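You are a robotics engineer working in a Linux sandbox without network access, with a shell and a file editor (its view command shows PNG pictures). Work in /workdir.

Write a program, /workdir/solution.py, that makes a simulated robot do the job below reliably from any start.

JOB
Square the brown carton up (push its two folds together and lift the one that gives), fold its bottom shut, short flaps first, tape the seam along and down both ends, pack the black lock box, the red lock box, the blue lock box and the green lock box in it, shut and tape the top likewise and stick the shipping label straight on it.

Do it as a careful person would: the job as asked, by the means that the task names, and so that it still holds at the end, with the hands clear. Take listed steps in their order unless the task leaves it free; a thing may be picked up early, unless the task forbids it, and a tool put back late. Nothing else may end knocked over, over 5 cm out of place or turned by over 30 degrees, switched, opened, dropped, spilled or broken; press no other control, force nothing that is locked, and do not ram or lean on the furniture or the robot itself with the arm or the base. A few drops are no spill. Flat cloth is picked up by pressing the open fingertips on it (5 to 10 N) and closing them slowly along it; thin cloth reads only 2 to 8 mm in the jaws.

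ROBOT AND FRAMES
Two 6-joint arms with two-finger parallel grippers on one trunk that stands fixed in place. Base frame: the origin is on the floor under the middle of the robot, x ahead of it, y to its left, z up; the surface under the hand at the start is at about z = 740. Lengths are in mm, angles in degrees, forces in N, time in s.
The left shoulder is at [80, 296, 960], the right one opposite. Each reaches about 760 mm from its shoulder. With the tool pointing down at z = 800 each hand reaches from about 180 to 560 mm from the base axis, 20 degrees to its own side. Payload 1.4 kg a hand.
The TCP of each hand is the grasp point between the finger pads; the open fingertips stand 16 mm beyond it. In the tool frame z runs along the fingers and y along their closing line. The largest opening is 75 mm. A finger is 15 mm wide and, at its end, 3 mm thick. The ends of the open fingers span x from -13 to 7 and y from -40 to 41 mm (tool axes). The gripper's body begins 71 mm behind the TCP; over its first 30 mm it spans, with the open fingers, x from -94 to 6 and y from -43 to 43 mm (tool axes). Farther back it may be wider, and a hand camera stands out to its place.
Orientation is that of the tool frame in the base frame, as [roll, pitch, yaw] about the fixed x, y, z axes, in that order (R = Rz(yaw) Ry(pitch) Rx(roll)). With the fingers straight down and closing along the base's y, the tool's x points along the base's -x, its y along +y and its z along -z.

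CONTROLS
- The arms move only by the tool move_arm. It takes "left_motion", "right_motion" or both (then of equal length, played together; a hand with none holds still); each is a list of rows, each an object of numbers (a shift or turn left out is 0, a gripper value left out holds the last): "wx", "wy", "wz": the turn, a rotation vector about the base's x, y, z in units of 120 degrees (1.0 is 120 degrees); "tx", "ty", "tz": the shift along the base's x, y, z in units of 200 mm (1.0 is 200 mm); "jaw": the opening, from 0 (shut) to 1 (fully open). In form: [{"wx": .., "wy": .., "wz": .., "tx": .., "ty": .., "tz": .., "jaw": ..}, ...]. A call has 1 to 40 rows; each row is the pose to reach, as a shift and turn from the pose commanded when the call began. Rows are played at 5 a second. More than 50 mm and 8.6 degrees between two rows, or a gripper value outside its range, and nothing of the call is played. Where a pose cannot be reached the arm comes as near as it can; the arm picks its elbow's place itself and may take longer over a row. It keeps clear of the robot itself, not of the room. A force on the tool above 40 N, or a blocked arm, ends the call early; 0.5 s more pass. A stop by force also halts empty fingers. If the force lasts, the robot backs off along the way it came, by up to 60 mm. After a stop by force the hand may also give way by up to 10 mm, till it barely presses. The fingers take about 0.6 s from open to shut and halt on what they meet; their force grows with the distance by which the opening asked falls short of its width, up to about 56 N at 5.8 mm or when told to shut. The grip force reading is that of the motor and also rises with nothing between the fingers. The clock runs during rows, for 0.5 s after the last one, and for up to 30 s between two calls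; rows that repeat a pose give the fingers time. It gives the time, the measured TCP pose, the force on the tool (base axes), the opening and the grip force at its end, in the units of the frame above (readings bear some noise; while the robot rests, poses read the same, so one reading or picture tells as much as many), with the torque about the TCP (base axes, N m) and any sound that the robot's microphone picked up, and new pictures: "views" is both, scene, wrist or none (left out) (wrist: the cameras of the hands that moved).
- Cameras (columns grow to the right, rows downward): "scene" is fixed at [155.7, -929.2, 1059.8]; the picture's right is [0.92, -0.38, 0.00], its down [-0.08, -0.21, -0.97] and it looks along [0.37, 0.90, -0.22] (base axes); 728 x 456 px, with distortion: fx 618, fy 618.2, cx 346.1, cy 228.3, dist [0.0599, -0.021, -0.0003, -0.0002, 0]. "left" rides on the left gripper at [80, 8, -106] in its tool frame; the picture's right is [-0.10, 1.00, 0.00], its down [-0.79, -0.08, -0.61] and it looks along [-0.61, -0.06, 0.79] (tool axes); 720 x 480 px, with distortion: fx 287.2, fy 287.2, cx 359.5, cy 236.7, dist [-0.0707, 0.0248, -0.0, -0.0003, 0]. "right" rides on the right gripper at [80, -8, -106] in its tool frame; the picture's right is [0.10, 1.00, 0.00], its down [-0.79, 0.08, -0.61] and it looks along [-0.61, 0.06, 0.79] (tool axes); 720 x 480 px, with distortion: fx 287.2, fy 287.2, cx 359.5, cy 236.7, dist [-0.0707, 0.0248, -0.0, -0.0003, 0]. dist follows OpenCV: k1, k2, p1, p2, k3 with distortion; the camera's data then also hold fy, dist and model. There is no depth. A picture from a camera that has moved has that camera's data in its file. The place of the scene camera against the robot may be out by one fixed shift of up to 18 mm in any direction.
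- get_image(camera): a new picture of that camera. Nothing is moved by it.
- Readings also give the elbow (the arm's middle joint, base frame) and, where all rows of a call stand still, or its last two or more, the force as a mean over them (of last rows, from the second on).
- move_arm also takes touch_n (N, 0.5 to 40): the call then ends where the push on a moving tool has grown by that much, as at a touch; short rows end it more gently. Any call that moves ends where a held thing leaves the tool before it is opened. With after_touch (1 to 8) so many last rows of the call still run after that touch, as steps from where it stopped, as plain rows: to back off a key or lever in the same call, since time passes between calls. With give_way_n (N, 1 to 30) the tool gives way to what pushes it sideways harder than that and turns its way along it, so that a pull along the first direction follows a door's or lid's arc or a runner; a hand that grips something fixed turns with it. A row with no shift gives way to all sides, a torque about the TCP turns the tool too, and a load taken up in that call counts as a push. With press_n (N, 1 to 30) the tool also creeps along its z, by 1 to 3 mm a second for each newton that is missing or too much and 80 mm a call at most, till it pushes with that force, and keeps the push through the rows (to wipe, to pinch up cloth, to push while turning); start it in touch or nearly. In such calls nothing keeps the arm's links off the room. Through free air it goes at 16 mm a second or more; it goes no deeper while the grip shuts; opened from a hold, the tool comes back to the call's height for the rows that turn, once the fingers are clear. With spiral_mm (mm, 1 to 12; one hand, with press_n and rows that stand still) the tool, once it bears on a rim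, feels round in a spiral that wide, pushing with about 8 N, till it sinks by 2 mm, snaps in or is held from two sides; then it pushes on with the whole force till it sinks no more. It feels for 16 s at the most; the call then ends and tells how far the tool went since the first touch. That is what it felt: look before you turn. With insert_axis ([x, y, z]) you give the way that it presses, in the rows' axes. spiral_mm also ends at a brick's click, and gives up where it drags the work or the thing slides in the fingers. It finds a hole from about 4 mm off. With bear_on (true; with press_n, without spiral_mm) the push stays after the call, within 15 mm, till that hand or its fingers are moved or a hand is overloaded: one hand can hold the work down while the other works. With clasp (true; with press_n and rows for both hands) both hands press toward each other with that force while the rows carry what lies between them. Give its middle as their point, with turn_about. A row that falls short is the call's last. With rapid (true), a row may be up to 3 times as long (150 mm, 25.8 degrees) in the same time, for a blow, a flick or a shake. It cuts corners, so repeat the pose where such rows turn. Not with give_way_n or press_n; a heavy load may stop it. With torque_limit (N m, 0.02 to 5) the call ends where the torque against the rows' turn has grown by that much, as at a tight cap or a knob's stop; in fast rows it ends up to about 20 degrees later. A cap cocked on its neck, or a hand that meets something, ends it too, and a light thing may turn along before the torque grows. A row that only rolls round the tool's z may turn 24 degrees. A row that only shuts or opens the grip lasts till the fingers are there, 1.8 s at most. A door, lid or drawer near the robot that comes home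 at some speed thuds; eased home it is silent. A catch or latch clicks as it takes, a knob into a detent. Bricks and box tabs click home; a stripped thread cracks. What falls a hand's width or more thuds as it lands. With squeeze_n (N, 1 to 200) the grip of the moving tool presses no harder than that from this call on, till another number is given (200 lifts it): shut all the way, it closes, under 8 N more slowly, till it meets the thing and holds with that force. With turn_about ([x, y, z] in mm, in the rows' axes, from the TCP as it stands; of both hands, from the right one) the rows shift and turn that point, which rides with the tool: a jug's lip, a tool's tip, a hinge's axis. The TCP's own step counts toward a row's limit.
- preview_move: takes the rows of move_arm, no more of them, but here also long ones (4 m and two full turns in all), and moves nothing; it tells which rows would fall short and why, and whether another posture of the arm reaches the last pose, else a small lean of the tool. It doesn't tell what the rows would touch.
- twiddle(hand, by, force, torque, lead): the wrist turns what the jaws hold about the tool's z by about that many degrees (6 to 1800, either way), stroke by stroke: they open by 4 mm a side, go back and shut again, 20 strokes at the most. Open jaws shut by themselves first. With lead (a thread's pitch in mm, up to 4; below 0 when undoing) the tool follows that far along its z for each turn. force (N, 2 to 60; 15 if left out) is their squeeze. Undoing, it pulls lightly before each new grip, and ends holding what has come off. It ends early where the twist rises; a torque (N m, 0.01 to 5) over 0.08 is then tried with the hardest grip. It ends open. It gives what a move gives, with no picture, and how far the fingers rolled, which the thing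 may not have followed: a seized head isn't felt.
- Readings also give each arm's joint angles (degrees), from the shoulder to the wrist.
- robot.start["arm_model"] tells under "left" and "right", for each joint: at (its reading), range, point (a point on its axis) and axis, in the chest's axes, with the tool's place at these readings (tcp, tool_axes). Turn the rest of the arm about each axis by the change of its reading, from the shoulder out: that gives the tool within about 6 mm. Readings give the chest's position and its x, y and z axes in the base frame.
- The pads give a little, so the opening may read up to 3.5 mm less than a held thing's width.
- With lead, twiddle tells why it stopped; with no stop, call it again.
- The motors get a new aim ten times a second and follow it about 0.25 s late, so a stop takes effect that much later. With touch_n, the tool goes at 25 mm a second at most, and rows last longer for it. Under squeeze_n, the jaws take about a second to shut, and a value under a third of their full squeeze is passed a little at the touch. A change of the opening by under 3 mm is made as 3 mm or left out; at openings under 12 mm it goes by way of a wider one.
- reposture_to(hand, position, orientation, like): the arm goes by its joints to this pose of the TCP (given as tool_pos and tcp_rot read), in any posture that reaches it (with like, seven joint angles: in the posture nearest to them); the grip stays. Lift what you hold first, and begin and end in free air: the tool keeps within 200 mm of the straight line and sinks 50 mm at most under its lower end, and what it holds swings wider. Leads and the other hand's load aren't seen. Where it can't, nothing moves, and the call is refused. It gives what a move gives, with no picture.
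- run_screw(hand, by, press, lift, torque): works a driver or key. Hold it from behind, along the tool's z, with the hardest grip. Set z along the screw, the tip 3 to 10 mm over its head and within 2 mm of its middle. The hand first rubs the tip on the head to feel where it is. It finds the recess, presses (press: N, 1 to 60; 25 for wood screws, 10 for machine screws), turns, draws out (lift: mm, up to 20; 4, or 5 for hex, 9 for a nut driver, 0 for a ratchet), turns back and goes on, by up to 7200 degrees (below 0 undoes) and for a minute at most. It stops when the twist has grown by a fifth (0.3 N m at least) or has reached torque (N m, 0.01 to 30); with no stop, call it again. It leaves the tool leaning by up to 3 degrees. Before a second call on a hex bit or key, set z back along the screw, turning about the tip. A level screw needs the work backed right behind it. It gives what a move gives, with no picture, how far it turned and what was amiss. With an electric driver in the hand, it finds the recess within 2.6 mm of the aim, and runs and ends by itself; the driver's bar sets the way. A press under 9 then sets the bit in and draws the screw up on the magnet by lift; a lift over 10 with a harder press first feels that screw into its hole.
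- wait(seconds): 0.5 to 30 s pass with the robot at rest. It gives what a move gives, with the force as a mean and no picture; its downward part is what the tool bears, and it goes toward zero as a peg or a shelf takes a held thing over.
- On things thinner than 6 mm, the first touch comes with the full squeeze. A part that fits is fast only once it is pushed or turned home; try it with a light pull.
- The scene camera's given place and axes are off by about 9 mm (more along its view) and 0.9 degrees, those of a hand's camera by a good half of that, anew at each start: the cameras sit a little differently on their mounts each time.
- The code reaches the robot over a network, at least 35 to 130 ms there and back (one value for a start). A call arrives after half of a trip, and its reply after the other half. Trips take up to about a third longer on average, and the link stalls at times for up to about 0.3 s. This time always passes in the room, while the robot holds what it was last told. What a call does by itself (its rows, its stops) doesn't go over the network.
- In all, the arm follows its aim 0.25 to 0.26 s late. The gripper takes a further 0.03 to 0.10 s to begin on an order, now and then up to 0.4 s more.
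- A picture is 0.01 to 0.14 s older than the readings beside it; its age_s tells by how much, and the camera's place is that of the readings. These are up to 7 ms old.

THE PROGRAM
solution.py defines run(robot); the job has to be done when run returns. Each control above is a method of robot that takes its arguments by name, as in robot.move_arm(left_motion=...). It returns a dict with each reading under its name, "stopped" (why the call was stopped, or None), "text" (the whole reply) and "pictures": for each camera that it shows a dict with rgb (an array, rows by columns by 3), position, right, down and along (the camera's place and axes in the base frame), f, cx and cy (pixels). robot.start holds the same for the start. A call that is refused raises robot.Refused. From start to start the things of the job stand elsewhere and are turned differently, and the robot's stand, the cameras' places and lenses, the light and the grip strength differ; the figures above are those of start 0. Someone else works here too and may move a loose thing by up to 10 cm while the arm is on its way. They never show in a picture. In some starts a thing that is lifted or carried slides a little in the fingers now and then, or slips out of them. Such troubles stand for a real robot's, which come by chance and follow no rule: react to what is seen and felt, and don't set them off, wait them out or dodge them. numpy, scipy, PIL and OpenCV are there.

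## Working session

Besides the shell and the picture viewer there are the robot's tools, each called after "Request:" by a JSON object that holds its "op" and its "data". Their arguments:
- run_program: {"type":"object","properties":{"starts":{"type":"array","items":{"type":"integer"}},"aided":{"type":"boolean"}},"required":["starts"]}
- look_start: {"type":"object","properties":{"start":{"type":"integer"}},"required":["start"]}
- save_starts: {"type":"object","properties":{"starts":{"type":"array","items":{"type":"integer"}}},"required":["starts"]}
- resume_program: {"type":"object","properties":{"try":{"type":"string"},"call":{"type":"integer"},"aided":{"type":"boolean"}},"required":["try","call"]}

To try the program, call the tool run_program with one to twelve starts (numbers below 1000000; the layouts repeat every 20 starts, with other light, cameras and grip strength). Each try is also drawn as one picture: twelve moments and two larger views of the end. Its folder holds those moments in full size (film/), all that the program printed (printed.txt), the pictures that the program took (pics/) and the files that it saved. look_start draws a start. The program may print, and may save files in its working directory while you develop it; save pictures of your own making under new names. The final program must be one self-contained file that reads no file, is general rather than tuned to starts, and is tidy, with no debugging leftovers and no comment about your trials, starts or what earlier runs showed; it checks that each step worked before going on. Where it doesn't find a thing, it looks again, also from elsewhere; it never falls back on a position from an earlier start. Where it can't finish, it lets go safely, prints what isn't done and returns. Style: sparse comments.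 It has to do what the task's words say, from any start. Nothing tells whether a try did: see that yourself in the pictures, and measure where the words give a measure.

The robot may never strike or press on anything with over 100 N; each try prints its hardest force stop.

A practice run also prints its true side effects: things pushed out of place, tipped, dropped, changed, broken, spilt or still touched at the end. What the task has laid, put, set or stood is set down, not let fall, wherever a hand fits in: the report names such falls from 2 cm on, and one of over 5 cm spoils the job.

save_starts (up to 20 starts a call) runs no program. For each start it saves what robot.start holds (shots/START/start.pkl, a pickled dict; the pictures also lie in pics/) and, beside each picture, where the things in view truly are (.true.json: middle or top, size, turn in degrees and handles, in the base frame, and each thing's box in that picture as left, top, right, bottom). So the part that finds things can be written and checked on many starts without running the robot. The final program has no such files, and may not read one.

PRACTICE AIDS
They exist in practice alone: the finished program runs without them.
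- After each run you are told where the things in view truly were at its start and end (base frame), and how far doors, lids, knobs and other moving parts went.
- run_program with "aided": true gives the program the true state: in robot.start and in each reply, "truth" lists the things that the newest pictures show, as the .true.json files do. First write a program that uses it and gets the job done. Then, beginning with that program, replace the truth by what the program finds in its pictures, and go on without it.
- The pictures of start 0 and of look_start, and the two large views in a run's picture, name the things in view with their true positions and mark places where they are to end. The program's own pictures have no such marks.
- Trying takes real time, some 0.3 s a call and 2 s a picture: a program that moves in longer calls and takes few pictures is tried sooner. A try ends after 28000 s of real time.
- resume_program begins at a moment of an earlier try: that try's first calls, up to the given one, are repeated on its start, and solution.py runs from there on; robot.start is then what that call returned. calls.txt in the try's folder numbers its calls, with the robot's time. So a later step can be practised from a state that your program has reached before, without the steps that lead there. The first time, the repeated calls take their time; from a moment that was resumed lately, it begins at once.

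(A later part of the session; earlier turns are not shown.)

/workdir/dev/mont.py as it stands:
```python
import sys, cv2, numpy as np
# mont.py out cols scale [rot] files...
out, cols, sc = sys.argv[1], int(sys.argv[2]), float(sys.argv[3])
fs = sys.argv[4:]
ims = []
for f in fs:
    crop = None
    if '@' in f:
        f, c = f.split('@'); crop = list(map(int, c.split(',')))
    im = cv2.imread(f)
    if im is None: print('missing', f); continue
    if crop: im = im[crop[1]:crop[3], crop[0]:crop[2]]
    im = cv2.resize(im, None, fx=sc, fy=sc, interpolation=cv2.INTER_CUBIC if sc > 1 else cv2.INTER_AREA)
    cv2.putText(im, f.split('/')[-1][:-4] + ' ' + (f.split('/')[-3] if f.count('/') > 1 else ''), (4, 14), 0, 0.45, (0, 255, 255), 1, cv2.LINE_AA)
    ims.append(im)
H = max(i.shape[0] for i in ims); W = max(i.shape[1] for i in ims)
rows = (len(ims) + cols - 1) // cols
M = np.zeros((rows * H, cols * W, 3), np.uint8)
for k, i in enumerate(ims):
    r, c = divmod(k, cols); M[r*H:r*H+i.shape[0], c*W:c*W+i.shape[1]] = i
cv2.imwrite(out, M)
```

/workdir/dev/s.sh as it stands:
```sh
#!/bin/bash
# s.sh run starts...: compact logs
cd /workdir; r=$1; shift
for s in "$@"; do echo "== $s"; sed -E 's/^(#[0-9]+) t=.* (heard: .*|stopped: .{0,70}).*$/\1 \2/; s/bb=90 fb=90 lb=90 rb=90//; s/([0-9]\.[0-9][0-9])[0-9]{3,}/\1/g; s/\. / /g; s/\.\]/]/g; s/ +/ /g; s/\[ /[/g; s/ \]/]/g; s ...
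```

Request:
{"op": "run_program", "data": {"starts": [0,5,16,8,11,19], "aided": true}}

```text
start 0: the program ran to its end; ended at 294 s after 120 calls; force stops 0; side effects: ct carton back bottom is still touched; ct gun is still touched; picture: runs/066_start0/film.png
truly, at the start (base frame, mm): brown carton middle [415.0, -91.0, 742.0], turned -110.0 degrees; black lock box middle [336.0, 121.0, 758.0], turned -149.0 degrees; brown carton inside top [378.0, -78.0, 818.0], turned -110.0 degrees; red lock box middle [314.0, 288.0, 758.0], turned 158.0 degrees; blue lock box middle [522.0, 112.0, 758.0], turned 165.0 degrees; green lock box middle [478.0, 234.0, 758.0], turned -9.0 degrees; shipping label middle [679.0, 115.0, 815.0], turned -83.0 degrees; brown carton front bottom flap middle [336.0, -63.0, 742.0], turned to 0.0 degrees (shut 90.0, open 0.0); brown carton left bottom flap middle [352.0, -31.0, 748.0], turned to 0.0 degrees (shut 90.0, open 0.0); brown carton back bottom flap middle [286.0, -204.0, 751.0], turned to 0.0 degrees (shut 90.0, open 0.0); brown carton left wall middle [427.0, -58.0, 748.0], turned to 2.0 degrees (shut 90.0, open 0.0); brown carton back wall middle [365.0, -232.0, 751.0], turned to 178.0 degrees (shut 90.0, open 0.0); brown carton right bottom flap middle [278.0, -239.0, 744.0], turned to -0.0 degrees (shut 90.0, open 0.0); brown carton right wall middle [353.0, -266.0, 744.0], turned to 2.0 degrees (shut 90.0, open 0.0); brown carton left top flap middle [502.0, -85.0, 748.0], turned to 0.0 degrees (shut 90.0, open 0.0); brown carton front top flap middle [494.0, -120.0, 742.0], turned to 0.0 degrees (shut 90.0, open 0.0)
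truly, at the end (base frame, mm): brown carton middle [265.0, -55.0, 861.0], turned -65.0 degrees; brown carton inside top [334.0, -22.0, 901.0], turned -65.0 degrees; red lock box middle [314.0, 288.0, 758.0], turned 158.0 degrees; blue lock box middle [522.0, 112.0, 758.0], turned 165.0 degrees; green lock box middle [478.0, 234.0, 758.0], turned -9.0 degrees; shipping label middle [679.0, 115.0, 815.0], turned -83.0 degrees; brown carton back bottom flap middle [369.0, -5.0, 907.0], turned to 90.3 degrees (shut 90.0, open 0.0); brown carton back wall middle [404.0, 11.0, 861.0], turned to 89.7 degrees (shut 90.0, open 0.0); blue tape gun middle [313.0, 11.0, 1060.0], turned -48.0 degrees; brown carton right bottom flap middle [365.0, -89.0, 903.0], turned to 90.0 degrees (shut 90.0, open 0.0); brown carton front bottom flap middle [299.0, -39.0, 907.0], turned to 90.3 degrees (shut 90.0, open 0.0); brown carton right wall middle [381.0, -123.0, 861.0], turned to 90.3 degrees (shut 90.0, open 0.0); brown carton left bottom flap middle [304.0, 45.0, 903.0], turned to 90.0 degrees (shut 90.0, open 0.0); brown carton right top flap middle [381.0, -123.0, 782.0], turned to -0.0 degrees (shut 90.0, open 0.0); brown carton left wall middle [287.0, 80.0, 861.0], turned to 90.3 degrees (shut 90.0, open 0.0); brown carton front top flap middle [265.0, -54.0, 778.0], turned to 0.3 degrees (shut 90.0, open 0.0)
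truly, parts that move: brown carton front bottom flap turns from 90 (shut) to 0 (open) degrees: 0 at the start, -4.3 to 90.3 on the way, 90.3 at the end; brown carton left bottom flap turns from 90 (shut) to 0 (open) degrees: 0 at the start, 0 to 121.1 on the way, 90 at the end; brown carton back bottom flap turns from 90 (shut) to 0 (open) degrees: 0 at the start, -13.3 to 90.3 on the way, 90.3 at the end; brown carton left wall turns from 90 (shut) to 0 (open) degrees: 2 at the start, 2 to 135 on the way, 90.3 at the end; brown carton back wall turns from 90 (shut) to 0 (open) degrees: 178 at the start, 45 to 178 on the way, 89.7 at the end; brown carton right bottom flap turns from 90 (shut) to 0 (open) degrees: -0 at the start, -0 to 124.4 on the way, 90 at the end; brown carton right wall turns from 90 (shut) to 0 (open) degrees: 2 at the start, 2 to 135 on the way, 90.3 at the end; brown carton left top flap turns from 90 (shut) to 0 (open) degrees: 0 at the start, 0 to 0 on the way, 0 at the end

start 5: the program ran to its end; ended at 413 s after 168 calls; force stops 0; side effects: none; picture: runs/066_start5/film.png
truly, at the start (base frame, mm): brown carton middle [379.0, -85.0, 742.0], turned -77.0 degrees; black lock box middle [487.0, 115.0, 758.0], turned 34.0 degrees; brown carton inside top [341.0, -94.0, 818.0], turned -77.0 degrees; red lock box middle [404.0, 296.0, 758.0], turned -128.0 degrees; blue lock box middle [698.0, 78.0, 758.0], turned -35.0 degrees; green lock box middle [550.0, 336.0, 758.0], turned -113.0 degrees; shipping label middle [682.0, 259.0, 815.0], turned -101.0 degrees; brown carton left bottom flap middle [294.0, -69.0, 748.0], turned to 0.0 degrees (shut 90.0, open 0.0); brown carton front bottom flap middle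 [297.0, -104.0, 742.0], turned to 0.0 degrees (shut 90.0, open 0.0); brown carton left wall middle [371.0, -51.0, 748.0], turned to 2.0 degrees (shut 90.0, open 0.0); brown carton left top flap middle [449.0, -33.0, 748.0], turned to 0.0 degrees (shut 90.0, open 0.0); brown carton front top flap middle [461.0, -67.0, 742.0], turned to 0.0 degrees (shut 90.0, open 0.0); brown carton back bottom flap middle [331.0, -250.0, 751.0], turned to 0.0 degrees (shut 90.0, open 0.0); brown carton back wall middle [412.0, -231.0, 751.0], turned to 178.0 degrees (shut 90.0, open 0.0); brown carton right bottom flap middle [342.0, -283.0, 744.0], turned to -0.0 degrees (shut 90.0, open 0.0); brown carton right wall middle [420.0, -266.0, 744.0], turned to 2.0 degrees (shut 90.0, open 0.0)
truly, at the end (base frame, mm): brown carton middle [498.0, -85.0, 787.0], turned -52.0 degrees; black lock box middle [487.0, 128.0, 758.0], turned 26.0 degrees; red lock box middle [404.0, 296.0, 758.0], turned -128.0 degrees; blue lock box middle [698.0, 78.0, 758.0], turned -35.0 degrees; green lock box middle [550.0, 336.0, 758.0], turned -113.0 degrees; shipping label middle [682.0, 259.0, 815.0], turned -101.0 degrees; brown carton left top flap middle [366.0, -42.0, 867.0], turned to 0.0 degrees (shut 90.0, open 0.0); brown carton back top flap middle [374.0, -175.0, 871.0], turned to 1.2 degrees (shut 90.0, open 0.0); brown carton left wall middle [366.0, -42.0, 787.0], turned to 92.4 degrees (shut 90.0, open 0.0); brown carton front top flap middle [498.0, -85.0, 871.0], turned to -0.9 degrees (shut 90.0, open 0.0); brown carton right top flap middle [505.0, -218.0, 867.0], turned to 0.0 degrees (shut 90.0, open 0.0); brown carton back wall middle [373.0, -175.0, 787.0], turned to 87.6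 degrees (shut 90.0, open 0.0); brown carton left bottom flap middle [389.0, -73.0, 746.0], turned to 89.9 degrees (shut 90.0, open 0.0); brown carton back bottom flap middle [403.0, -151.0, 742.0], turned to 90.2 degrees (shut 90.0, open 0.0); brown carton right wall middle [504.0, -218.0, 787.0], turned to 92.4 degrees (shut 90.0, open 0.0); brown carton front bottom flap middle [468.0, -109.0, 742.0], turned to 90.2 degrees (shut 90.0, open 0.0)
truly, parts that move: brown carton left bottom flap turns from 90 (shut) to 0 (open) degrees: 0 at the start, 0 to 120.2 on the way, 89.9 at the end; brown carton front bottom flap turns from 90 (shut) to 0 (open) degrees: 0 at the start, -4.8 to 90.3 on the way, 90.2 at the end; brown carton left wall turns from 90 (shut) to 0 (open) degrees: 2 at the start, 2 to 92.4 on the way, 92.4 at the end; brown carton left top flap turns from 90 (shut) to 0 (open) degrees: 0 at the start, 0 to 0 on the way, 0 at the end; brown carton front top flap turns from 90 (shut) to 0 (open) degrees: 0 at the start, -16.1 to 1.4 on the way, -0.9 at the end; brown carton back bottom flap turns from 90 (shut) to 0 (open) degrees: 0 at the start, -14.7 to 90.3 on the way, 90.2 at the end; brown carton back wall turns from 90 (shut) to 0 (open) degrees: 178 at the start, 45 to 178 on the way, 87.6 at the end; brown carton right bottom flap turns from 90 (shut) to 0 (open) degrees: -0 at the start, -0 to 118.7 on the way, 89.9 at the end

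start 16: the program ran to its end; ended at 484 s after 202 calls; force stops 0; side effects: none; picture: runs/066_start16/film.png
truly, at the start (base frame, mm): brown carton middle [283.0, -119.0, 742.0], turned -82.0 degrees; black lock box middle [450.0, 105.0, 758.0], turned -17.0 degrees; brown carton inside top [244.0, -125.0, 818.0], turned -82.0 degrees; red lock box middle [338.0, 258.0, 758.0], turned 2.0 degrees; blue lock box middle [576.0, -11.0, 758.0], turned -156.0 degrees; green lock box middle [289.0, 87.0, 758.0], turned -9.0 degrees; shipping label middle [461.0, 264.0, 815.0], turned -117.0 degrees; brown carton left top flap middle [358.0, -74.0, 748.0], turned to 0.0 degrees (shut 90.0, open 0.0); brown carton left wall middle [279.0, -85.0, 748.0], turned to 2.0 degrees (shut 90.0, open 0.0); brown carton front top flap middle [366.0, -108.0, 742.0], turned to 0.0 degrees (shut 90.0, open 0.0); label feeder middle [484.0, 253.0, 777.0], turned -117.0 degrees; brown carton left bottom flap middle [199.0, -95.0, 748.0], turned to 0.0 degrees (shut 90.0, open 0.0); brown carton front bottom flap middle [200.0, -131.0, 742.0], turned to 0.0 degrees (shut 90.0, open 0.0); brown carton back top flap middle [386.0, -257.0, 751.0], turned to 0.0 degrees (shut 90.0, open 0.0); brown carton back wall middle [303.0, -268.0, 751.0], turned to 178.0 degrees (shut 90.0, open 0.0); brown carton right top flap middle [387.0, -292.0, 744.0], turned to -0.0 degrees (shut 90.0, open 0.0)
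truly, at the end (base frame, mm): brown carton middle [489.0, -89.0, 787.0], turned -51.0 degrees; black lock box middle [450.0, 105.0, 758.0], turned -17.0 degrees; red lock box middle [338.0, 258.0, 758.0], turned 2.0 degrees; blue lock box middle [592.0, 79.0, 758.0], turned -126.0 degrees; green lock box middle [289.0, 87.0, 758.0], turned -9.0 degrees; shipping label middle [461.0, 264.0, 815.0], turned -117.0 degrees; brown carton left top flap middle [358.0, -49.0, 867.0], turned to 1.3 degrees (shut 90.0, open 0.0); brown carton back top flap middle [367.0, -180.0, 871.0], turned to 1.1 degrees (shut 90.0, open 0.0); brown carton front top flap middle [489.0, -89.0, 871.0], turned to -0.1 degrees (shut 90.0, open 0.0); brown carton left wall middle [357.0, -48.0, 787.0], turned to 92.4 degrees (shut 90.0, open 0.0); brown carton right top flap middle [498.0, -222.0, 867.0], turned to -0.0 degrees (shut 90.0, open 0.0); brown carton back wall middle [366.0, -181.0, 787.0], turned to 87.6 degrees (shut 90.0, open 0.0); brown carton left bottom flap middle [380.0, -79.0, 746.0], turned to 89.9 degrees (shut 90.0, open 0.0); brown carton back bottom flap middle [396.0, -157.0, 742.0], turned to 90.2 degrees (shut 90.0, open 0.0); brown carton right wall middle [498.0, -222.0, 787.0], turned to 92.4 degrees (shut 90.0, open 0.0); brown carton front bottom flap middle [460.0, -113.0, 742.0], turned to 90.2 degrees (shut 90.0, open 0.0)
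truly, parts that move: brown carton left top flap turns from 90 (shut) to 0 (open) degrees: 0 at the start, 0 to 1.4 on the way, 1.3 at the end; brown carton left wall turns from 90 (shut) to 0 (open) degrees: 2 at the start, 2 to 92.4 on the way, 92.4 at the end; brown carton front top flap turns from 90 (shut) to 0 (open) degrees: 0 at the start, -15.1 to 1.3 on the way, -0.1 at the end; brown carton left bottom flap turns from 90 (shut) to 0 (open) degrees: 0 at the start, 0 to 119.4 on the way, 89.9 at the end; brown carton front bottom flap turns from 90 (shut) to 0 (open) degrees: 0 at the start, -6.5 to 90.3 on the way, 90.2 at the end; brown carton back top flap turns from 90 (shut) to 0 (open) degrees: 0 at the start, -0.1 to 2 on the way, 1.1 at the end; brown carton back wall turns from 90 (shut) to 0 (open) degrees: 178 at the start, 45 to 178 on the way, 87.6 at the end; brown carton right top flap turns from 90 (shut) to 0 (open) degrees: -0 at the start, -0 to -0 on the way, -0 at the end

start 8: the program ran to its end; ended at 443 s after 175 calls; force stops 0; side effects: none; picture: runs/066_start8/film.png
truly, at the start (base frame, mm): brown carton middle [354.0, -147.0, 742.0], turned -62.0 degrees; black lock box middle [311.0, 46.0, 758.0], turned -171.0 degrees; brown carton inside top [319.0, -166.0, 818.0], turned -62.0 degrees; red lock box middle [310.0, 198.0, 758.0], turned 73.0 degrees; blue lock box middle [492.0, 44.0, 758.0], turned -3.0 degrees; green lock box middle [535.0, 201.0, 758.0], turned 133.0 degrees; shipping label middle [624.0, 54.0, 815.0], turned -89.0 degrees; brown carton left wall middle [337.0, -116.0, 748.0], turned to 2.0 degrees (shut 90.0, open 0.0); brown carton left bottom flap middle [267.0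, -154.0, 748.0], turned to 0.0 degrees (shut 90.0, open 0.0); brown carton left top flap middle [407.0, -78.0, 748.0], turned to 0.0 degrees (shut 90.0, open 0.0); brown carton front bottom flap middle [280.0, -187.0, 742.0], turned to 0.0 degrees (shut 90.0, open 0.0); brown carton front top flap middle [428.0, -107.0, 742.0], turned to 0.0 degrees (shut 90.0, open 0.0); brown carton back wall middle [425.0, -279.0, 751.0], turned to 178.0 degrees (shut 90.0, open 0.0); brown carton back bottom flap middle [351.0, -319.0, 751.0], turned to 0.0 degrees (shut 90.0, open 0.0); brown carton back top flap middle [499.0, -239.0, 751.0], turned to 0.0 degrees (shut 90.0, open 0.0); brown carton right wall middle [442.0, -310.0, 744.0], turned to 2.0 degrees (shut 90.0, open 0.0)
truly, at the end (base frame, mm): brown carton middle [470.0, -74.0, 788.0], turned -51.0 degrees; black lock box middle [264.0, 110.0, 758.0], turned -155.0 degrees; red lock box middle [310.0, 201.0, 758.0], turned 73.0 degrees; blue lock box middle [406.0, 167.0, 758.0], turned 80.0 degrees; green lock box middle [535.0, 201.0, 758.0], turned 133.0 degrees; shipping label middle [624.0, 54.0, 815.0], turned -89.0 degrees; brown carton left top flap middle [342.0, -40.0, 867.0], turned to 0.9 degrees (shut 90.0, open 0.0); brown carton back top flap middle [356.0, -177.0, 871.0], turned to 0.5 degrees (shut 90.0, open 0.0); brown carton front top flap middle [470.0, -74.0, 871.0], turned to -0.1 degrees (shut 90.0, open 0.0); brown carton left wall middle [341.0, -39.0, 787.0], turned to 87.4 degrees (shut 90.0, open 0.0); brown carton right top flap middle [484.0, -212.0, 867.0], turned to -0.0 degrees (shut 90.0, open 0.0); brown carton back wall middle [355.0, -177.0, 787.0], turned to 92.6 degrees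 (shut 90.0, open 0.0); brown carton left bottom flap middle [367.0, -68.0, 746.0], turned to 89.8 degrees (shut 90.0, open 0.0); brown carton right wall middle [484.0, -212.0, 787.0], turned to 87.4 degrees (shut 90.0, open 0.0); brown carton back bottom flap middle [385.0, -153.0, 742.0], turned to 90.1 degrees (shut 90.0, open 0.0); brown carton front bottom flap middle [440.0, -99.0, 742.0], turned to 90.0 degrees (shut 90.0, open 0.0)
truly, parts that move: brown carton left wall turns from 90 (shut) to 0 (open) degrees: 2 at the start, 2 to 134.8 on the way, 87.4 at the end; brown carton left bottom flap turns from 90 (shut) to 0 (open) degrees: 0 at the start, 0 to 121.5 on the way, 89.8 at the end; brown carton left top flap turns from 90 (shut) to 0 (open) degrees: 0 at the start, 0 to 0.9 on the way, 0.9 at the end; brown carton front bottom flap turns from 90 (shut) to 0 (open) degrees: 0 at the start, -2.9 to 90.3 on the way, 90 at the end; brown carton front top flap turns from 90 (shut) to 0 (open) degrees: 0 at the start, -15.1 to 1.7 on the way, -0.1 at the end; brown carton back wall turns from 90 (shut) to 0 (open) degrees: 178 at the start, 45.2 to 178 on the way, 92.6 at the end; brown carton back bottom flap turns from 90 (shut) to 0 (open) degrees: 0 at the start, -15.6 to 90.3 on the way, 90.1 at the end; brown carton back top flap turns from 90 (shut) to 0 (open) degrees: 0 at the start, -0.3 to 1.2 on the way, 0.5 at the end

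start 11: the program ran to its end; ended at 189 s after 58 calls; force stops 0; side effects: none; picture: runs/066_start11/film.png
truly, at the start (base frame, mm): brown carton middle [377.0, -212.0, 742.0], turned -144.0 degrees; black lock box middle [431.0, 20.0, 758.0], turned 5.0 degrees; brown carton inside top [354.0, -181.0, 818.0], turned -144.0 degrees; red lock box middle [532.0, 108.0, 758.0], turned -102.0 degrees; blue lock box middle [521.0, -86.0, 758.0], turned -52.0 degrees; green lock box middle [702.0, 43.0, 758.0], turned 33.0 degrees; shipping label middle [709.0, -85.0, 815.0], turned -144.0 degrees; brown carton left bottom flap middle [358.0, -127.0, 748.0], turned to 0.0 degrees (shut 90.0, open 0.0); brown carton front bottom flap middle [327.0, -145.0, 742.0], turned to 0.0 degrees (shut 90.0, open 0.0); brown carton left wall middle [405.0, -192.0, 748.0], turned to 2.0 degrees (shut 90.0, open 0.0); brown carton back bottom flap middle [207.0, -234.0, 751.0], turned to 0.0 degrees (shut 90.0, open 0.0); brown carton back wall middle [256.0, -301.0, 751.0], turned to 178.0 degrees (shut 90.0, open 0.0); brown carton left top flap middle [453.0, -256.0, 748.0], turned to 0.0 degrees (shut 90.0, open 0.0); brown carton front top flap middle [427.0, -280.0, 742.0], turned to 0.0 degrees (shut 90.0, open 0.0); brown carton back top flap middle [306.0, -369.0, 751.0], turned to 0.0 degrees (shut 90.0, open 0.0); carton leaflet middle [544.0, -434.0, 873.0], turned -153.0 degrees
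truly, at the end (base frame, mm): brown carton middle [479.0, -62.0, 742.0], turned -128.0 degrees; black lock box middle [576.0, 242.0, 758.0], turned 0.0 degrees; brown carton inside top [448.0, -38.0, 818.0], turned -128.0 degrees; red lock box middle [532.0, 108.0, 758.0], turned -102.0 degrees; blue lock box middle [607.0, -213.0, 758.0], turned 39.0 degrees; green lock box middle [702.0, 43.0, 758.0], turned 33.0 degrees; shipping label middle [709.0, -85.0, 815.0], turned -144.0 degrees; brown carton back wall middle [388.0, -181.0, 760.0], turned to 174.3 degrees (shut 90.0, open 0.0); brown carton back top flap middle [454.0, -232.0, 760.0], turned to 0.0 degrees (shut 90.0, open 0.0); brown carton back bottom flap middle [322.0, -129.0, 760.0], turned to 0.0 degrees (shut 90.0, open 0.0); brown carton right bottom flap middle [303.0, -160.0, 749.0], turned to -0.1 degrees (shut 90.0, open 0.0); brown carton front top flap middle [545.0, -114.0, 742.0], turned to 0.1 degrees (shut 90.0, open 0.0); brown carton left wall middle [501.0, -34.0, 753.0], turned to 5.7 degrees (shut 90.0, open 0.0); carton leaflet middle [544.0, -434.0, 873.0], turned -153.0 degrees; brown carton front bottom flap middle [413.0, -11.0, 742.0], turned to 0.1 degrees (shut 90.0, open 0.0); brown carton left top flap middle [564.0, -83.0, 753.0], turned to -0.0 degrees (shut 90.0, open 0.0)
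truly, parts that move: brown carton left bottom flap turns from 90 (shut) to 0 (open) degrees: 0 at the start, 0 to 0 on the way, -0 at the end; brown carton front bottom flap turns from 90 (shut) to 0 (open) degrees: 0 at the start, -0.1 to 1.2 on the way, 0.1 at the end; brown carton left wall turns from 90 (shut) to 0 (open) degrees: 2 at the start, 2 to 24.4 on the way, 5.7 at the end; brown carton back bottom flap turns from 90 (shut) to 0 (open) degrees: 0 at the start, 0 to 0 on the way, 0 at the end; brown carton back wall turns from 90 (shut) to 0 (open) degrees: 178 at the start, 155.6 to 178 on the way, 174.3 at the end; brown carton left top flap turns from 90 (shut) to 0 (open) degrees: 0 at the start, 0 to 0 on the way, -0 at the end; brown carton front top flap turns from 90 (shut) to 0 (open) degrees: 0 at the start, 0 to 0.1 on the way, 0.1 at the end; brown carton back top flap turns from 90 (shut) to 0 (open) degrees: 0 at the start, 0 to 0 on the way, 0 at the end

start 19: the program ran to its end; ended at 458 s after 183 calls; force stops 0; side effects: none; picture: runs/066_start19/film.png
truly, at the start (base frame, mm): brown carton middle [327.0, -166.0, 742.0], turned -119.0 degrees; black lock box middle [467.0, -10.0, 758.0], turned -30.0 degrees; brown carton inside top [292.0, -146.0, 818.0], turned -119.0 degrees; red lock box middle [578.0, 158.0, 758.0], turned -157.0 degrees; blue lock box middle [649.0, 34.0, 758.0], turned -91.0 degrees; green lock box middle [581.0, -233.0, 758.0], turned 19.0 degrees; shipping label middle [676.0, -105.0, 815.0], turned -145.0 degrees; brown carton left wall middle [344.0, -135.0, 748.0], turned to 2.0 degrees (shut 90.0, open 0.0); brown carton back wall middle [254.0, -297.0, 751.0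], turned to 178.0 degrees (shut 90.0, open 0.0); brown carton front top flap middle [400.0, -207.0, 742.0], turned to 0.0 degrees (shut 90.0, open 0.0); brown carton left top flap middle [414.0, -174.0, 748.0], turned to 0.0 degrees (shut 90.0, open 0.0); brown carton back top flap middle [327.0, -337.0, 751.0], turned to 0.0 degrees (shut 90.0, open 0.0); brown carton front bottom flap middle [254.0, -125.0, 742.0], turned to 0.0 degrees (shut 90.0, open 0.0); brown carton left bottom flap middle [274.0, -96.0, 748.0], turned to 0.0 degrees (shut 90.0, open 0.0); brown carton back bottom flap middle [181.0, -256.0, 751.0], turned to 0.0 degrees (shut 90.0, open 0.0); carton leaflet middle [537.0, -563.0, 873.0], turned -145.0 degrees
truly, at the end (base frame, mm): brown carton middle [471.0, -119.0, 787.0], turned -51.0 degrees; black lock box middle [456.0, 117.0, 758.0], turned -80.0 degrees; brown carton inside top [411.0, -168.0, 748.0], turned -51.0 degrees; red lock box middle [578.0, 158.0, 758.0], turned -157.0 degrees; blue lock box middle [649.0, 34.0, 758.0], turned -91.0 degrees; green lock box middle [459.0, -388.0, 758.0], turned 40.0 degrees; shipping label middle [676.0, -105.0, 815.0], turned -145.0 degrees; brown carton left top flap middle [338.0, -80.0, 867.0], turned to 0.0 degrees (shut 90.0, open 0.0); brown carton back top flap middle [349.0, -212.0, 871.0], turned to 1.2 degrees (shut 90.0, open 0.0); brown carton left wall middle [338.0, -80.0, 787.0], turned to 92.0 degrees (shut 90.0, open 0.0); brown carton front top flap middle [471.0, -119.0, 871.0], turned to -0.0 degrees (shut 90.0, open 0.0); brown carton back wall middle [349.0, -213.0, 787.0], turned to 88.0 degrees (shut 90.0, open 0.0); brown carton right top flap middle [481.0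, -252.0, 867.0], turned to -0.1 degrees (shut 90.0, open 0.0); brown carton left bottom flap middle [362.0, -110.0, 746.0], turned to 89.9 degrees (shut 90.0, open 0.0); brown carton back bottom flap middle [378.0, -189.0, 742.0], turned to 90.2 degrees (shut 90.0, open 0.0); brown carton front bottom flap middle [441.0, -144.0, 742.0], turned to 90.2 degrees (shut 90.0, open 0.0)
truly, parts that move: brown carton left wall turns from 90 (shut) to 0 (open) degrees: 2 at the start, 2 to 135 on the way, 92 at the end; brown carton back wall turns from 90 (shut) to 0 (open) degrees: 178 at the start, 45 to 178 on the way, 88 at the end; brown carton front top flap turns from 90 (shut) to 0 (open) degrees: 0 at the start, -13.8 to 1.4 on the way, -0 at the end; brown carton left top flap turns from 90 (shut) to 0 (open) degrees: 0 at the start, 0 to 0 on the way, 0 at the end; brown carton back top flap turns from 90 (shut) to 0 (open) degrees: 0 at the start, 0 to 1.7 on the way, 1.2 at the end; brown carton front bottom flap turns from 90 (shut) to 0 (open) degrees: 0 at the start, -2.1 to 90.3 on the way, 90.2 at the end; brown carton left bottom flap turns from 90 (shut) to 0 (open) degrees: 0 at the start, 0 to 120.5 on the way, 89.9 at the end; brown carton back bottom flap turns from 90 (shut) to 0 (open) degrees: 0 at the start, -12.7 to 90.3 on the way, 90.2 at the end
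```

```bash
cd /workdir; W=175 T=34 G='^ ?[0-9]+ -?[0-9]+ -?[0-9]+ |steady|FAIL|snap|stopped|gun [0-9]' dev/s.sh 066 0 | sed -E 's/bb=9. fb=9. (lb=9. )?(rb=9. )?//'; W=150 T=14 dev/s.sh 066 11
```

```text
== 0
 gun 43 21.8 ('err', array([0.1, -0.4, -0.3]), 0.0, 0) F [0.4 0 0]
 gun 44 21.8 ('err', array([-4.3, -0.1, 1.1]), 0.4, 1) F [-0.2 -0.5 0.3]
 gun 95 21.8 ('err', array([-0.7, -1.1, 0.9]), -0.0, 1) F [-0.4 -0.1 0.1]
 97 -138 -65 0 F [-0.3 -0.1 0] err [5 1.4 -3.3] bias [0 0 0] trim [-3 -0.8 2] K [422.2 -130 861.1] yaw 41.8 bb=90 bt=3 fb=90 lb=90 rb=90
 98 -127 -65 0 F [1 -0.5 -0.8] err [4.5 0.5 1] bias [4.5 0 0] trim [-3 -1.1 1.4] K [421.3 -130 861.1] yaw 41.8 
 99 -125 -65 0 F [5.7 -1 -1.4] err [-4.5 1 0.5] bias [1.5 0 0] trim [-3 -1.7 1] K [421.2 -130 861.1] yaw 41.8 
 100 -125 -45 0 F [5.1 -1.1 -0.5] err [7.6 6.4 -3.4] bias [2.5 0 0] trim [-3 -5.5 3.1] K [412.4 -125.2 861.1] yaw 40.7 
 101 -125 -25 0 F [5 -1 -0.5] err [7.1 1.4 -1.5] bias [3.5 0 0] trim [-3 -6.4 4] K [412.4 -125.2 861.1] yaw 40.7 
 102 -125 -4 0 F [0.6 -0.4 -0.2] err [75.9 7.1 8.5] bias [3.5 0 0] trim [-3 -10.7 -1.1] K [411.1 -123.6 861.1] yaw 40.3 rw=92
 103 -126 -2 1 F [-0.7 0.5 0.5] err [6.4 -12.1 -1.8] bias [3.5 0 0] trim [-6.8 -3.4 -0.1] K [411.1 -123.6 861.1] yaw 40.3 rw=92
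 104 -122 19 2 F [-0.3 0.3 0.3] err [-2.7 -2.6 -4.8] bias [3.5 0 0] trim [-5.2 -1.8 2.8] K [411.3 -123.2 861.1] yaw 40.6 
 105 -100 19 4 F [-0.3 -0.7 -0.7] err [-1.1 0.8 1.5] bias [3.5 0 0] trim [-4.5 -2.3 1.9] K [411.3 -123.2 861.1] yaw 40.6 
 106 -98 13 5 F [-0.3 -0.8 -1.6] err [2.8 7.4 -8] bias [3.5 0 -8] trim [-6.2 -6.7 1.9] K [411.3 -123.2 861.1] yaw 40.6 
 107 -98 12 5 F [0.8 -0.7 -3.4] err [-13.1 10.5 -14.1] bias [3.5 0 -10] trim [1.6 -12 1.9] K [411.3 -123.2 861.1] yaw 40.6 
 108 -75 12 7 F [3 -0.9 -1] err [-36 15.3 -25.9] bias [3.5 0 -10] trim [12 -12 1.9] K [411.3 -123.2 861.1] yaw 40.6 
 109 -50 12 8 F [5.1 -0.1 0.3] err [-48.9 14 -18.4] bias [3.5 0 -10] trim [12 -12 1.9] K [403 -115.3 861.1] yaw 39.3 rw=92
 110 -35 12 9 F [5.7 -0 0.9] err [-51.6 16.5 -17.5] bias [3.5 0 -10] trim [12 -12 1.9] K [394.9 -106.8 861.1] yaw 38.2 rw=92
 111 -20 12 10 F [6.1 0.2 1.4] err [-51.8 17.2 -17.9] bias [3.5 0 -10] trim [12 -12 1.9] K [385.9 -95.8 861.1] yaw 37.1 rw=92
steady 12.89 10.0 65 265 50 330
 115 steady [0.5 -0.3 -15.4] [65.2 -49.7 6.3] K [345.7 -47.9 861.1] yaw 37.2 rw=92
 116 10 12 17 F [4.4 0.3 1.6] err [-19.9 29.9 -29] bias [3.5 0 -10] trim [12 -12 1.9] K [345.6 -47.9 861.1] yaw 37.2 rw=92
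 117 40 12 24 F [8.5 0.6 2.8] err [-46.4 42.6 -17.7] bias [3.5 0 -10] trim [12 -12 1.9] K [343.9 -45.9 861.1] yaw 35.9 rw=92
 118 70 12 32 F [9.4 -0.7 0.6] err [-60.1 59.6 -15] bias [3.5 0 -10] trim [12 -12 1.9] K [337 -37.2 861.1] yaw 31.3 rw=92
 119 96 12 38 F [0.4 -1.1 -7.2] err [-7.3 1.9 3.6] bias [3.5 0 -8] trim [12 -12 1.9] K [334.3 -21.8 861.2] yaw 25.0 rw=90
FAILED an arm fell short of its aim
== 11
 found 35 blue [608.6 -214.6 -140.7] [(1.0, 260)] err [0.3 -1.8 0.2] 
square [376.9 -213.9 -53.3] [(15.575, 33)] [] -999
square [446.5 -69.8 -23.3] [(15.575, 33)] [(15.0, 136)] 49.575
clear []
 found 36 flat [377.6 -214.1 -53.4] [(0.88, 1814)] err [-0.7 -1.7 0.5] 
slide [446.5 -69.8 -23.3] right 14.46 0 30 0 -75
 [1.3 2.5 -11.2] K [410 -140.9 732.3] yaw -44.8 z [-0.8, 0.57, 0.21]
 found 44 flat [453.9 -84.6 -35.8] [(0.98, 2030)] err [-1.1 1.6 0] 
square [453.9 -84.6 -35.8] [(15.575, 33)] [(14.16, 61)] 49.075
 found 45 flat [455.7 -87.2 -35.7] [(0.95, 1219)] err [0.7 -0.9 0.1] 
 K [430.6 -123.7 740.5] yaw -41.3 z [-0.77, 0.63, 0.07] rw=6
 K [435.9 -118.4 738.3] yaw -37.9 z [-0.79, 0.61, 0.01] rw=6
walls [484.5 -56.3 -37.2 19 0 0 -11.2 0] 0.15 204.76 5.69
FAILED the carton cannot be found
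```

```bash
cd /workdir; W=150 T=30 G='^ ?[0-9]+ -?[0-9]+ -?[0-9]+ F|steady|FAIL|snap|stopped' dev/s.sh 066 5 | sed -E 's/bb=9.*//'; for s in 16 8 19; do W=150 T=30 G='^ ?[0-9]+ (-125 -4|-125 -45|96 12|125 -65|126 -65|128 -65) |FAIL|snap|stopped' dev/s.sh 066 $s | sed -E 's/bb=9.*//'; done; for s in 5 16 8 19; do ls runs/066_start$s/c*.png | tail -n 14 | xargs -n1 basename | tr '\n' ' '; echo; done
```

```text
== 5
steady 15.45 10.0 65 250 50 300
 124 steady [0.2 0.3 -16] [66.5 -47.1 6.9] K [433.7 -130 861.1] yaw 44.8 
#138 heard: snap
== 16
 143 -125 -45 0 F [5.7 0.9 1.5] err [-2.9 -0.1 -1.3] bias [-2.5 0 0] trim [-0.5 -0.2 2.7] K [426.1 -134.4 861.1] yaw 48.9 
 145 -125 -4 0 F [1.3 -0.5 -1.3] err [74 5.5 12.1] bias [-3.5 0 0] trim [-0.5 -2.9 -4.3] K [423.6 -133.2 861.1] yaw 48.5 
#146 heard: snap, rip
 162 96 12 38 F [0.7 0.1 -5.5] err [-1.6 2 0.3] bias [-3.5 0 -4.8] trim [7 -4.9 0.1] K [423.7 -133.5 861.1] yaw 48.7 
 170 125 -65 47 F [-6.5 -0.9 0] err [-0.1 1.1 0.9] bias [3.7 0 -4.8] trim [-0.7 -0.3 0.4] K [424.1 -133.4 861.1] yaw 48.9 
 171 125 -65 41 F [-5.1 0 -0.3] err [-1 0.1 -1.4] bias [3.7 0 -4.8] trim [-0.7 -0.3 1.3] K [424.1 -133.4 861.1] yaw 48.9 
#172 heard: snap
 172 126 -65 36 F [-6 -1.4 -1.9] err [0.1 -0.2 0.6] bias [3.7 0 -4.8] trim [-0.7 -0.2 0.9] K [424.1 -133.4 861.1] yaw 48.9 
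== 8
 117 -125 -45 0 F [4.9 -0.2 0.2] err [9.4 4.8 -6.4] bias [4.3 0 0] trim [-1.8 -2.8 4] K [391.6 -117.9 861.1] yaw 44.1 rw=92
 119 -125 -4 0 F [1.1 -0.6 -1.6] err [76.1 6.1 10.4] bias [5.3 0 0] trim [-1.8 -7.9 -1.2] K [389.6 -116.1 861.1] yaw 43.9 rw=92
 136 96 12 38 F [1.2 -0.1 -5.6] err [-2.8 -2.6 3.5] bias [5.3 0 -8] trim [12 -10.5 0.7] K [314.6 -39.7 861.1] yaw 32.5 rw=87
#141 heard: snap
 144 125 -65 47 F [0.8 -0 -6.7] err [-96 51.1 63.8] bias [-10 0 -8] trim [5.1 -12 -12] K [314.6 -39.7 861.1] yaw 32.5 rw=87
#145 heard: snap
 145 125 -65 41 F [0.1 -3 -6.6] err [-102.1 53.3 52.4] bias [-10 0 -8] trim [5.1 -12 -12] K [314.6 -39.7 861.1] yaw 32.5 rw=87
#149 heard: snap
== 19
 125 -125 -45 0 F [5.4 0.5 0.7] err [0.1 0.2 -4.5] bias [5 0 0] trim [-0.6 -0.1 2.7] K [402.7 -164.8 861.1] yaw 42.0 rw=92
 127 -125 -4 0 F [4.6 0.8 -0.5] err [10 -5.5 6.6] bias [5.2 0 0] trim [-0.6 3 -0] K [401 -162.8 861.1] yaw 41.9 rw=92
 144 96 12 38 F [0.8 0.5 -5.4] err [-3.9 0.3 0.2] bias [5.2 0 -4.8] trim [5.6 -3.7 1] K [401 -162.3 861.1] yaw 42.0 
 152 125 -65 47 F [-6 0.3 0.2] err [1.8 -0.3 1.2] bias [10 0 -4.8] trim [-0.9 2 -0.1] K [401 -162.4 861.1] yaw 42.1 
#153 heard: snap
 153 125 -65 41 F [-5.5 -0.1 -0.8] err [1.9 -1 0.7] bias [10 0 -4.8] trim [-0.9 2.6 -0.5] K [401.1 -162.4 861.1] yaw 42.2 
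c104_right.png c142_right.png c147_right.png c148_left.png c148_right.png c149_left.png c150_right.png c151_left.png c151_right.png c158_left.png c158_right.png c160_left.png c168_left.png c168_right.png 
c138_right.png c176_right.png c181_right.png c182_left.png c182_right.png c183_left.png c184_right.png c185_left.png c185_right.png c192_left.png c192_right.png c194_left.png c202_left.png c202_right.png 
c112_right.png c149_right.png c154_right.png c155_left.png c155_right.png c156_left.png c157_right.png c158_left.png c158_right.png c165_left.png c165_right.png c167_left.png c175_left.png c175_right.png 
c120_right.png c157_right.png c162_right.png c163_left.png c163_right.png c164_left.png c165_right.png c166_left.png c166_right.png c173_left.png c173_right.png c175_right.png c183_left.png c183_right.png 
```

```bash
cd /workdir; W=150 T=38 G='^ ?[0-9]+ -?[0-9]+ -?[0-9]+ -?[0-9]+ F|steady|FAIL|snap|stopped|lag|gun [0-9]' dev/s.sh 066 19 | sed -E 's/bb=9.*//' | tail -n 36; W=210 G='lag|turned|let go|held|^ [0-9]+ \[' dev/s.sh 066 16 | sed -E 's/861\.[0-9]//'; r=runs/066_start; python3 dev/mont.py v/m.png 4 0.5 $(for a in 5/c149_left 16/c183_left 8/c156_left 19/c164_left 5/c150_right 16/c184_right 8/c157_right 19/c165_right; do echo $r$a.png@0,0,720,400; done)
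```

```text
 103 74 lag -5 r 53 7.0 [404.2 -164.2 41.5] [-0.4 -1.8 -3.6] [3 -1.1 -5.4] K [406.4 -169 861.2] yaw 41.8 bb=52 fb=81 lb=89 rb=89 rw=89
 104 90 lag 1 r 51 6.3 [405.1 -163.9 41.7] [1 -0.6 -3.8] [3.9 -0.7 -9.5] K [409.1 -171.1 861.2] yaw 42.6 bb=52 fb=90 lb=90 rb=90 rw=92
 gun 120 21.8 ('err', array([1.3, 4.8, -2.5]), -0.1, 2) F [-1.2 0.9 0.5]
 122 -138 -65 0 F [-0.1 0.1 0.4] err [1 0.2 -2.3] bias [0 0 0] trim [-0.6 -0.1 1.4] K [408.9 -170.9 861.1] yaw 42.8 
 123 -127 -65 0 F [1.2 -0.4 -0.6] err [2.3 -0.3 1.8] bias [2.3 0 0] trim [-0.6 0 0.3] K [408.6 -170.6 861.1] yaw 42.6 
 124 -125 -65 0 F [5.3 0 -0.1] err [2.6 0.1 0.4] bias [4.8 0 0] trim [-0.6 -0 0] K [402.7 -164.8 861.1] yaw 42.0 rw=92
 125 -125 -45 0 F [5.4 0.5 0.7] err [0.1 0.2 -4.5] bias [5 0 0] trim [-0.6 -0.1 2.7] K [402.7 -164.8 861.1] yaw 42.0 rw=92
 126 -125 -25 0 F [5.4 0.6 0.8] err [0.2 0.2 -2.1] bias [5.2 0 0] trim [-0.6 -0.3 4] K [402.7 -164.8 861.1] yaw 42.0 rw=92
 127 -125 -4 0 F [4.6 0.8 -0.5] err [10 -5.5 6.6] bias [5.2 0 0] trim [-0.6 3 -0] K [401 -162.8 861.1] yaw 41.9 rw=92
 128 -126 -2 1 F [0.1 0.8 1.2] err [-1 1.4 -1] bias [5.2 0 0] trim [-0 2.2 0.6] K [401 -162.8 861.1] yaw 41.9 rw=92
 129 -122 19 2 F [0.1 0.9 1.3] err [0.5 1.7 -3] bias [5.2 0 0] trim [-0.3 1.1 2.4] K [401 -162.8 861.1] yaw 41.9 rw=92
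 130 -100 19 4 F [-0.2 -0.2 0] err [2.3 0.9 2.3] bias [5.2 0 0] trim [-1.7 0.6 1] K [401 -162.8 861.1] yaw 41.9 rw=92
 131 -98 13 5 F [-0.1 0.1 -1] err [3.5 5.1 -4.6] bias [5.2 0 -4.6] trim [-3.7 -2.5 1] K [401 -162.8 861.1] yaw 41.9 rw=92
 132 -98 12 5 F [-0.2 -0.6 -6.9] err [-0.8 -0.8 0.1] bias [5.2 0 -4.5] trim [-3.2 -2 1] K [401 -162.8 861.1] yaw 41.9 rw=92
 133 -75 12 7 F [0.8 -0.4 -6.2] err [-19.8 -1.1 0.7] bias [5.2 0 -3.8] trim [8.6 -1.4 1] K [401 -162.8 861.1] yaw 41.9 rw=92
 134 -50 12 8 F [0.3 -0.1 -6.1] err [3.8 -0.5 -0.2] bias [5.2 0 -4] trim [6.3 -1.1 1] K [401 -162.8 861.1] yaw 41.9 rw=92
 135 -35 12 9 F [0.4 0.1 -5.6] err [2 0.3 -0.2] bias [5.2 0 -4.2] trim [5.1 -1.2 1] K [400.9 -162.6 861.1] yaw 41.8 rw=92
 136 -20 12 10 F [0.4 0.2 -5.5] err [0.6 0.3 -0.1] bias [5.2 0 -4.3] trim [4.8 -1.4 1] K [400.9 -162.6 861.1] yaw 41.8 rw=92
steady 13.02 12.0 80 265 30 300
 140 steady [0.2 0.1 -14.3] [80.1 -52 3.8] K [401 -162.4 861.1] yaw 42.1 
 141 10 12 17 F [-0 -0.8 -6.9] err [2.5 1.6 -0] bias [5.2 0 -4.3] trim [3.3 -2.4 1] K [401 -162.3 861.1] yaw 42.0 
 142 40 12 24 F [0.3 0 -5.5] err [0.9 2 -0.3] bias [5.2 0 -4.6] trim [2.7 -3.6 1] K [401 -162.3 861.1] yaw 42.0 
 143 70 12 32 F [-0.3 -0.8 -7] err [-0.9 -0 -0.4] bias [5.2 0 -5] trim [3.3 -3.6 1] K [401 -162.3 861.1] yaw 42.0 
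 144 96 12 38 F [0.8 0.5 -5.4] err [-3.9 0.3 0.2] bias [5.2 0 -4.8] trim [5.6 -3.7 1] K [401 -162.3 861.1] yaw 42.0 
 145 108 17 42 F [0.5 0.9 0.9] err [7.8 -5.8 -0] bias [5.2 0 -4.8] trim [0.9 -0.3 1] K [401 -162.3 861.1] yaw 42.0 
 146 133 14 44 F [-0 -0.2 0.5] err [2.2 -0 -0.9] bias [5.2 0 -4.8] trim [-0.4 -0.2 1.5] K [401 -162.3 861.1] yaw 42.0 
 147 135 -8 46 F [0.4 0.5 0.7] err [0.9 -1.8 1.5] bias [0 0 -4.8] trim [-0.9 0.8 0.6] K [401 -162.3 861.1] yaw 42.0 
 148 126 -8 47 F [-2.4 0 -0.3] err [7.5 -4.2 -0.9] bias [7.5 0 -4.8] trim [-0.9 3.4 1.2] K [401 -162.3 861.1] yaw 42.0 
 149 125 -8 47 F [-6.3 0 0.5] err [4.2 1.6 -1.9] bias [9.5 0 -4.8] trim [-0.9 2.4 2.3] K [401 -162.3 861.1] yaw 42.0 
 150 125 -25 47 F [-6.2 -0.2 0.4] err [2.4 1 2.7] bias [10 0 -4.8] trim [-0.9 1.8 0.7] K [401 -162.3 861.1] yaw 42.0 
 151 125 -45 47 F [-5.7 0.5 0.7] err [1.9 -0.1 0.2] bias [10 0 -4.8] trim [-0.9 1.9 0.6] K [401 -162.3 861.1] yaw 42.0 
 152 125 -65 47 F [-6 0.3 0.2] err [1.8 -0.3 1.2] bias [10 0 -4.8] trim [-0.9 2 -0.1] K [401 -162.4 861.1] yaw 42.1 
#153 heard: snap
 153 125 -65 41 F [-5.5 -0.1 -0.8] err [1.9 -1 0.7] bias [10 0 -4.8] trim [-0.9 2.6 -0.5] K [401.1 -162.4 861.1] yaw 42.2 
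 154 135 -65 41 F [0 -0 0.3] err [-0.4 2.8 -2.2] bias [10 0 -4.8] trim [-0.7 0.9 0.8] K [401.1 -162.4 861.1] yaw 42.2 
 gun 157 21.8 ('err', array([-0.7, 5.2, -1.8]), -0.0, 1) F [-0.5 0.3 0.2]
== 16
 113 turned K [416.3 -134.6 ] yaw 44.7 bb=51 lb=85 rb=89 rw=87
 117 15 lag 2 r 58 7.0 [418.1 -128.1 46.8] [-2.5 -6.4 -4.3] [4.2 5.1 -1.5] K [421.6 -132.7 862.2] yaw 47.0 bb=52 fb=16 lb=86 rb=88 rw=88
 118 30 lag 1 r 57 7.4 [418.6 -127.1 46.9] [-2.4 -6.2 -4.3] [4 4.7 -2.5] K [422.7 -132.1 862] yaw 47.5 bb=52 fb=33 lb=86 rb=88 rw=89
 119 44 lag -3 r 55 7.5 [418.3 -127.3 46.7] [-2 -5.3 -4.1] [3 3.9 -3.7] K [423 -132.1 ] yaw 47.7 bb=52 fb=50 lb=88 rb=88 rw=89
 120 58 lag -1 r 54 7.0 [418.1 -128 46.6] [-0.9 -4 -4.2] [3.2 2.3 -4.4] K [423.5 -132.6 ] yaw 47.6 bb=52 fb=62 lb=88 rb=88 rw=90
 121 74 lag -2 r 52 6.9 [417.9 -128.4 46.6] [0.2 -2.5 -4.1] [3.2 -0.2 -4.9] K [424 -133.1 ] yaw 48.1 bb=52 fb=79 lb=89 rb=89 rw=91
 122 90 lag 2 r 51 6.5 [418 -128.3 46.6] [1.4 -1 -4.1] [3 -1.5 -6.7] K [425.6 -134.7 ] yaw 48.5 bb=52 fb=90 lb=90 rb=90 rw=92
 126 let go K [425.9 -134.7 ] yaw 48.7 bb=28 fb=90 lb=90 rb=90 rw=92
 129 [-1.6 -2.5 -3.1] K [425.9 -134.7 ] yaw 48.7 bb=44 fb=90 lb=90 rb=90 rw=92
 130 [-1.8 -3 -5.9] K [425.9 -134.7 ] yaw 48.7 bb=62 fb=90 lb=90 rb=90 rw=92
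 131 [-1.7 -1.1 -6] K [425.9 -134.7 ] yaw 48.7 bb=83 fb=90 lb=90 rb=90 rw=92
 133 held [-0.1 0.3 -15.5] K [425.9 -134.7 ] yaw 48.7 rw=92
```

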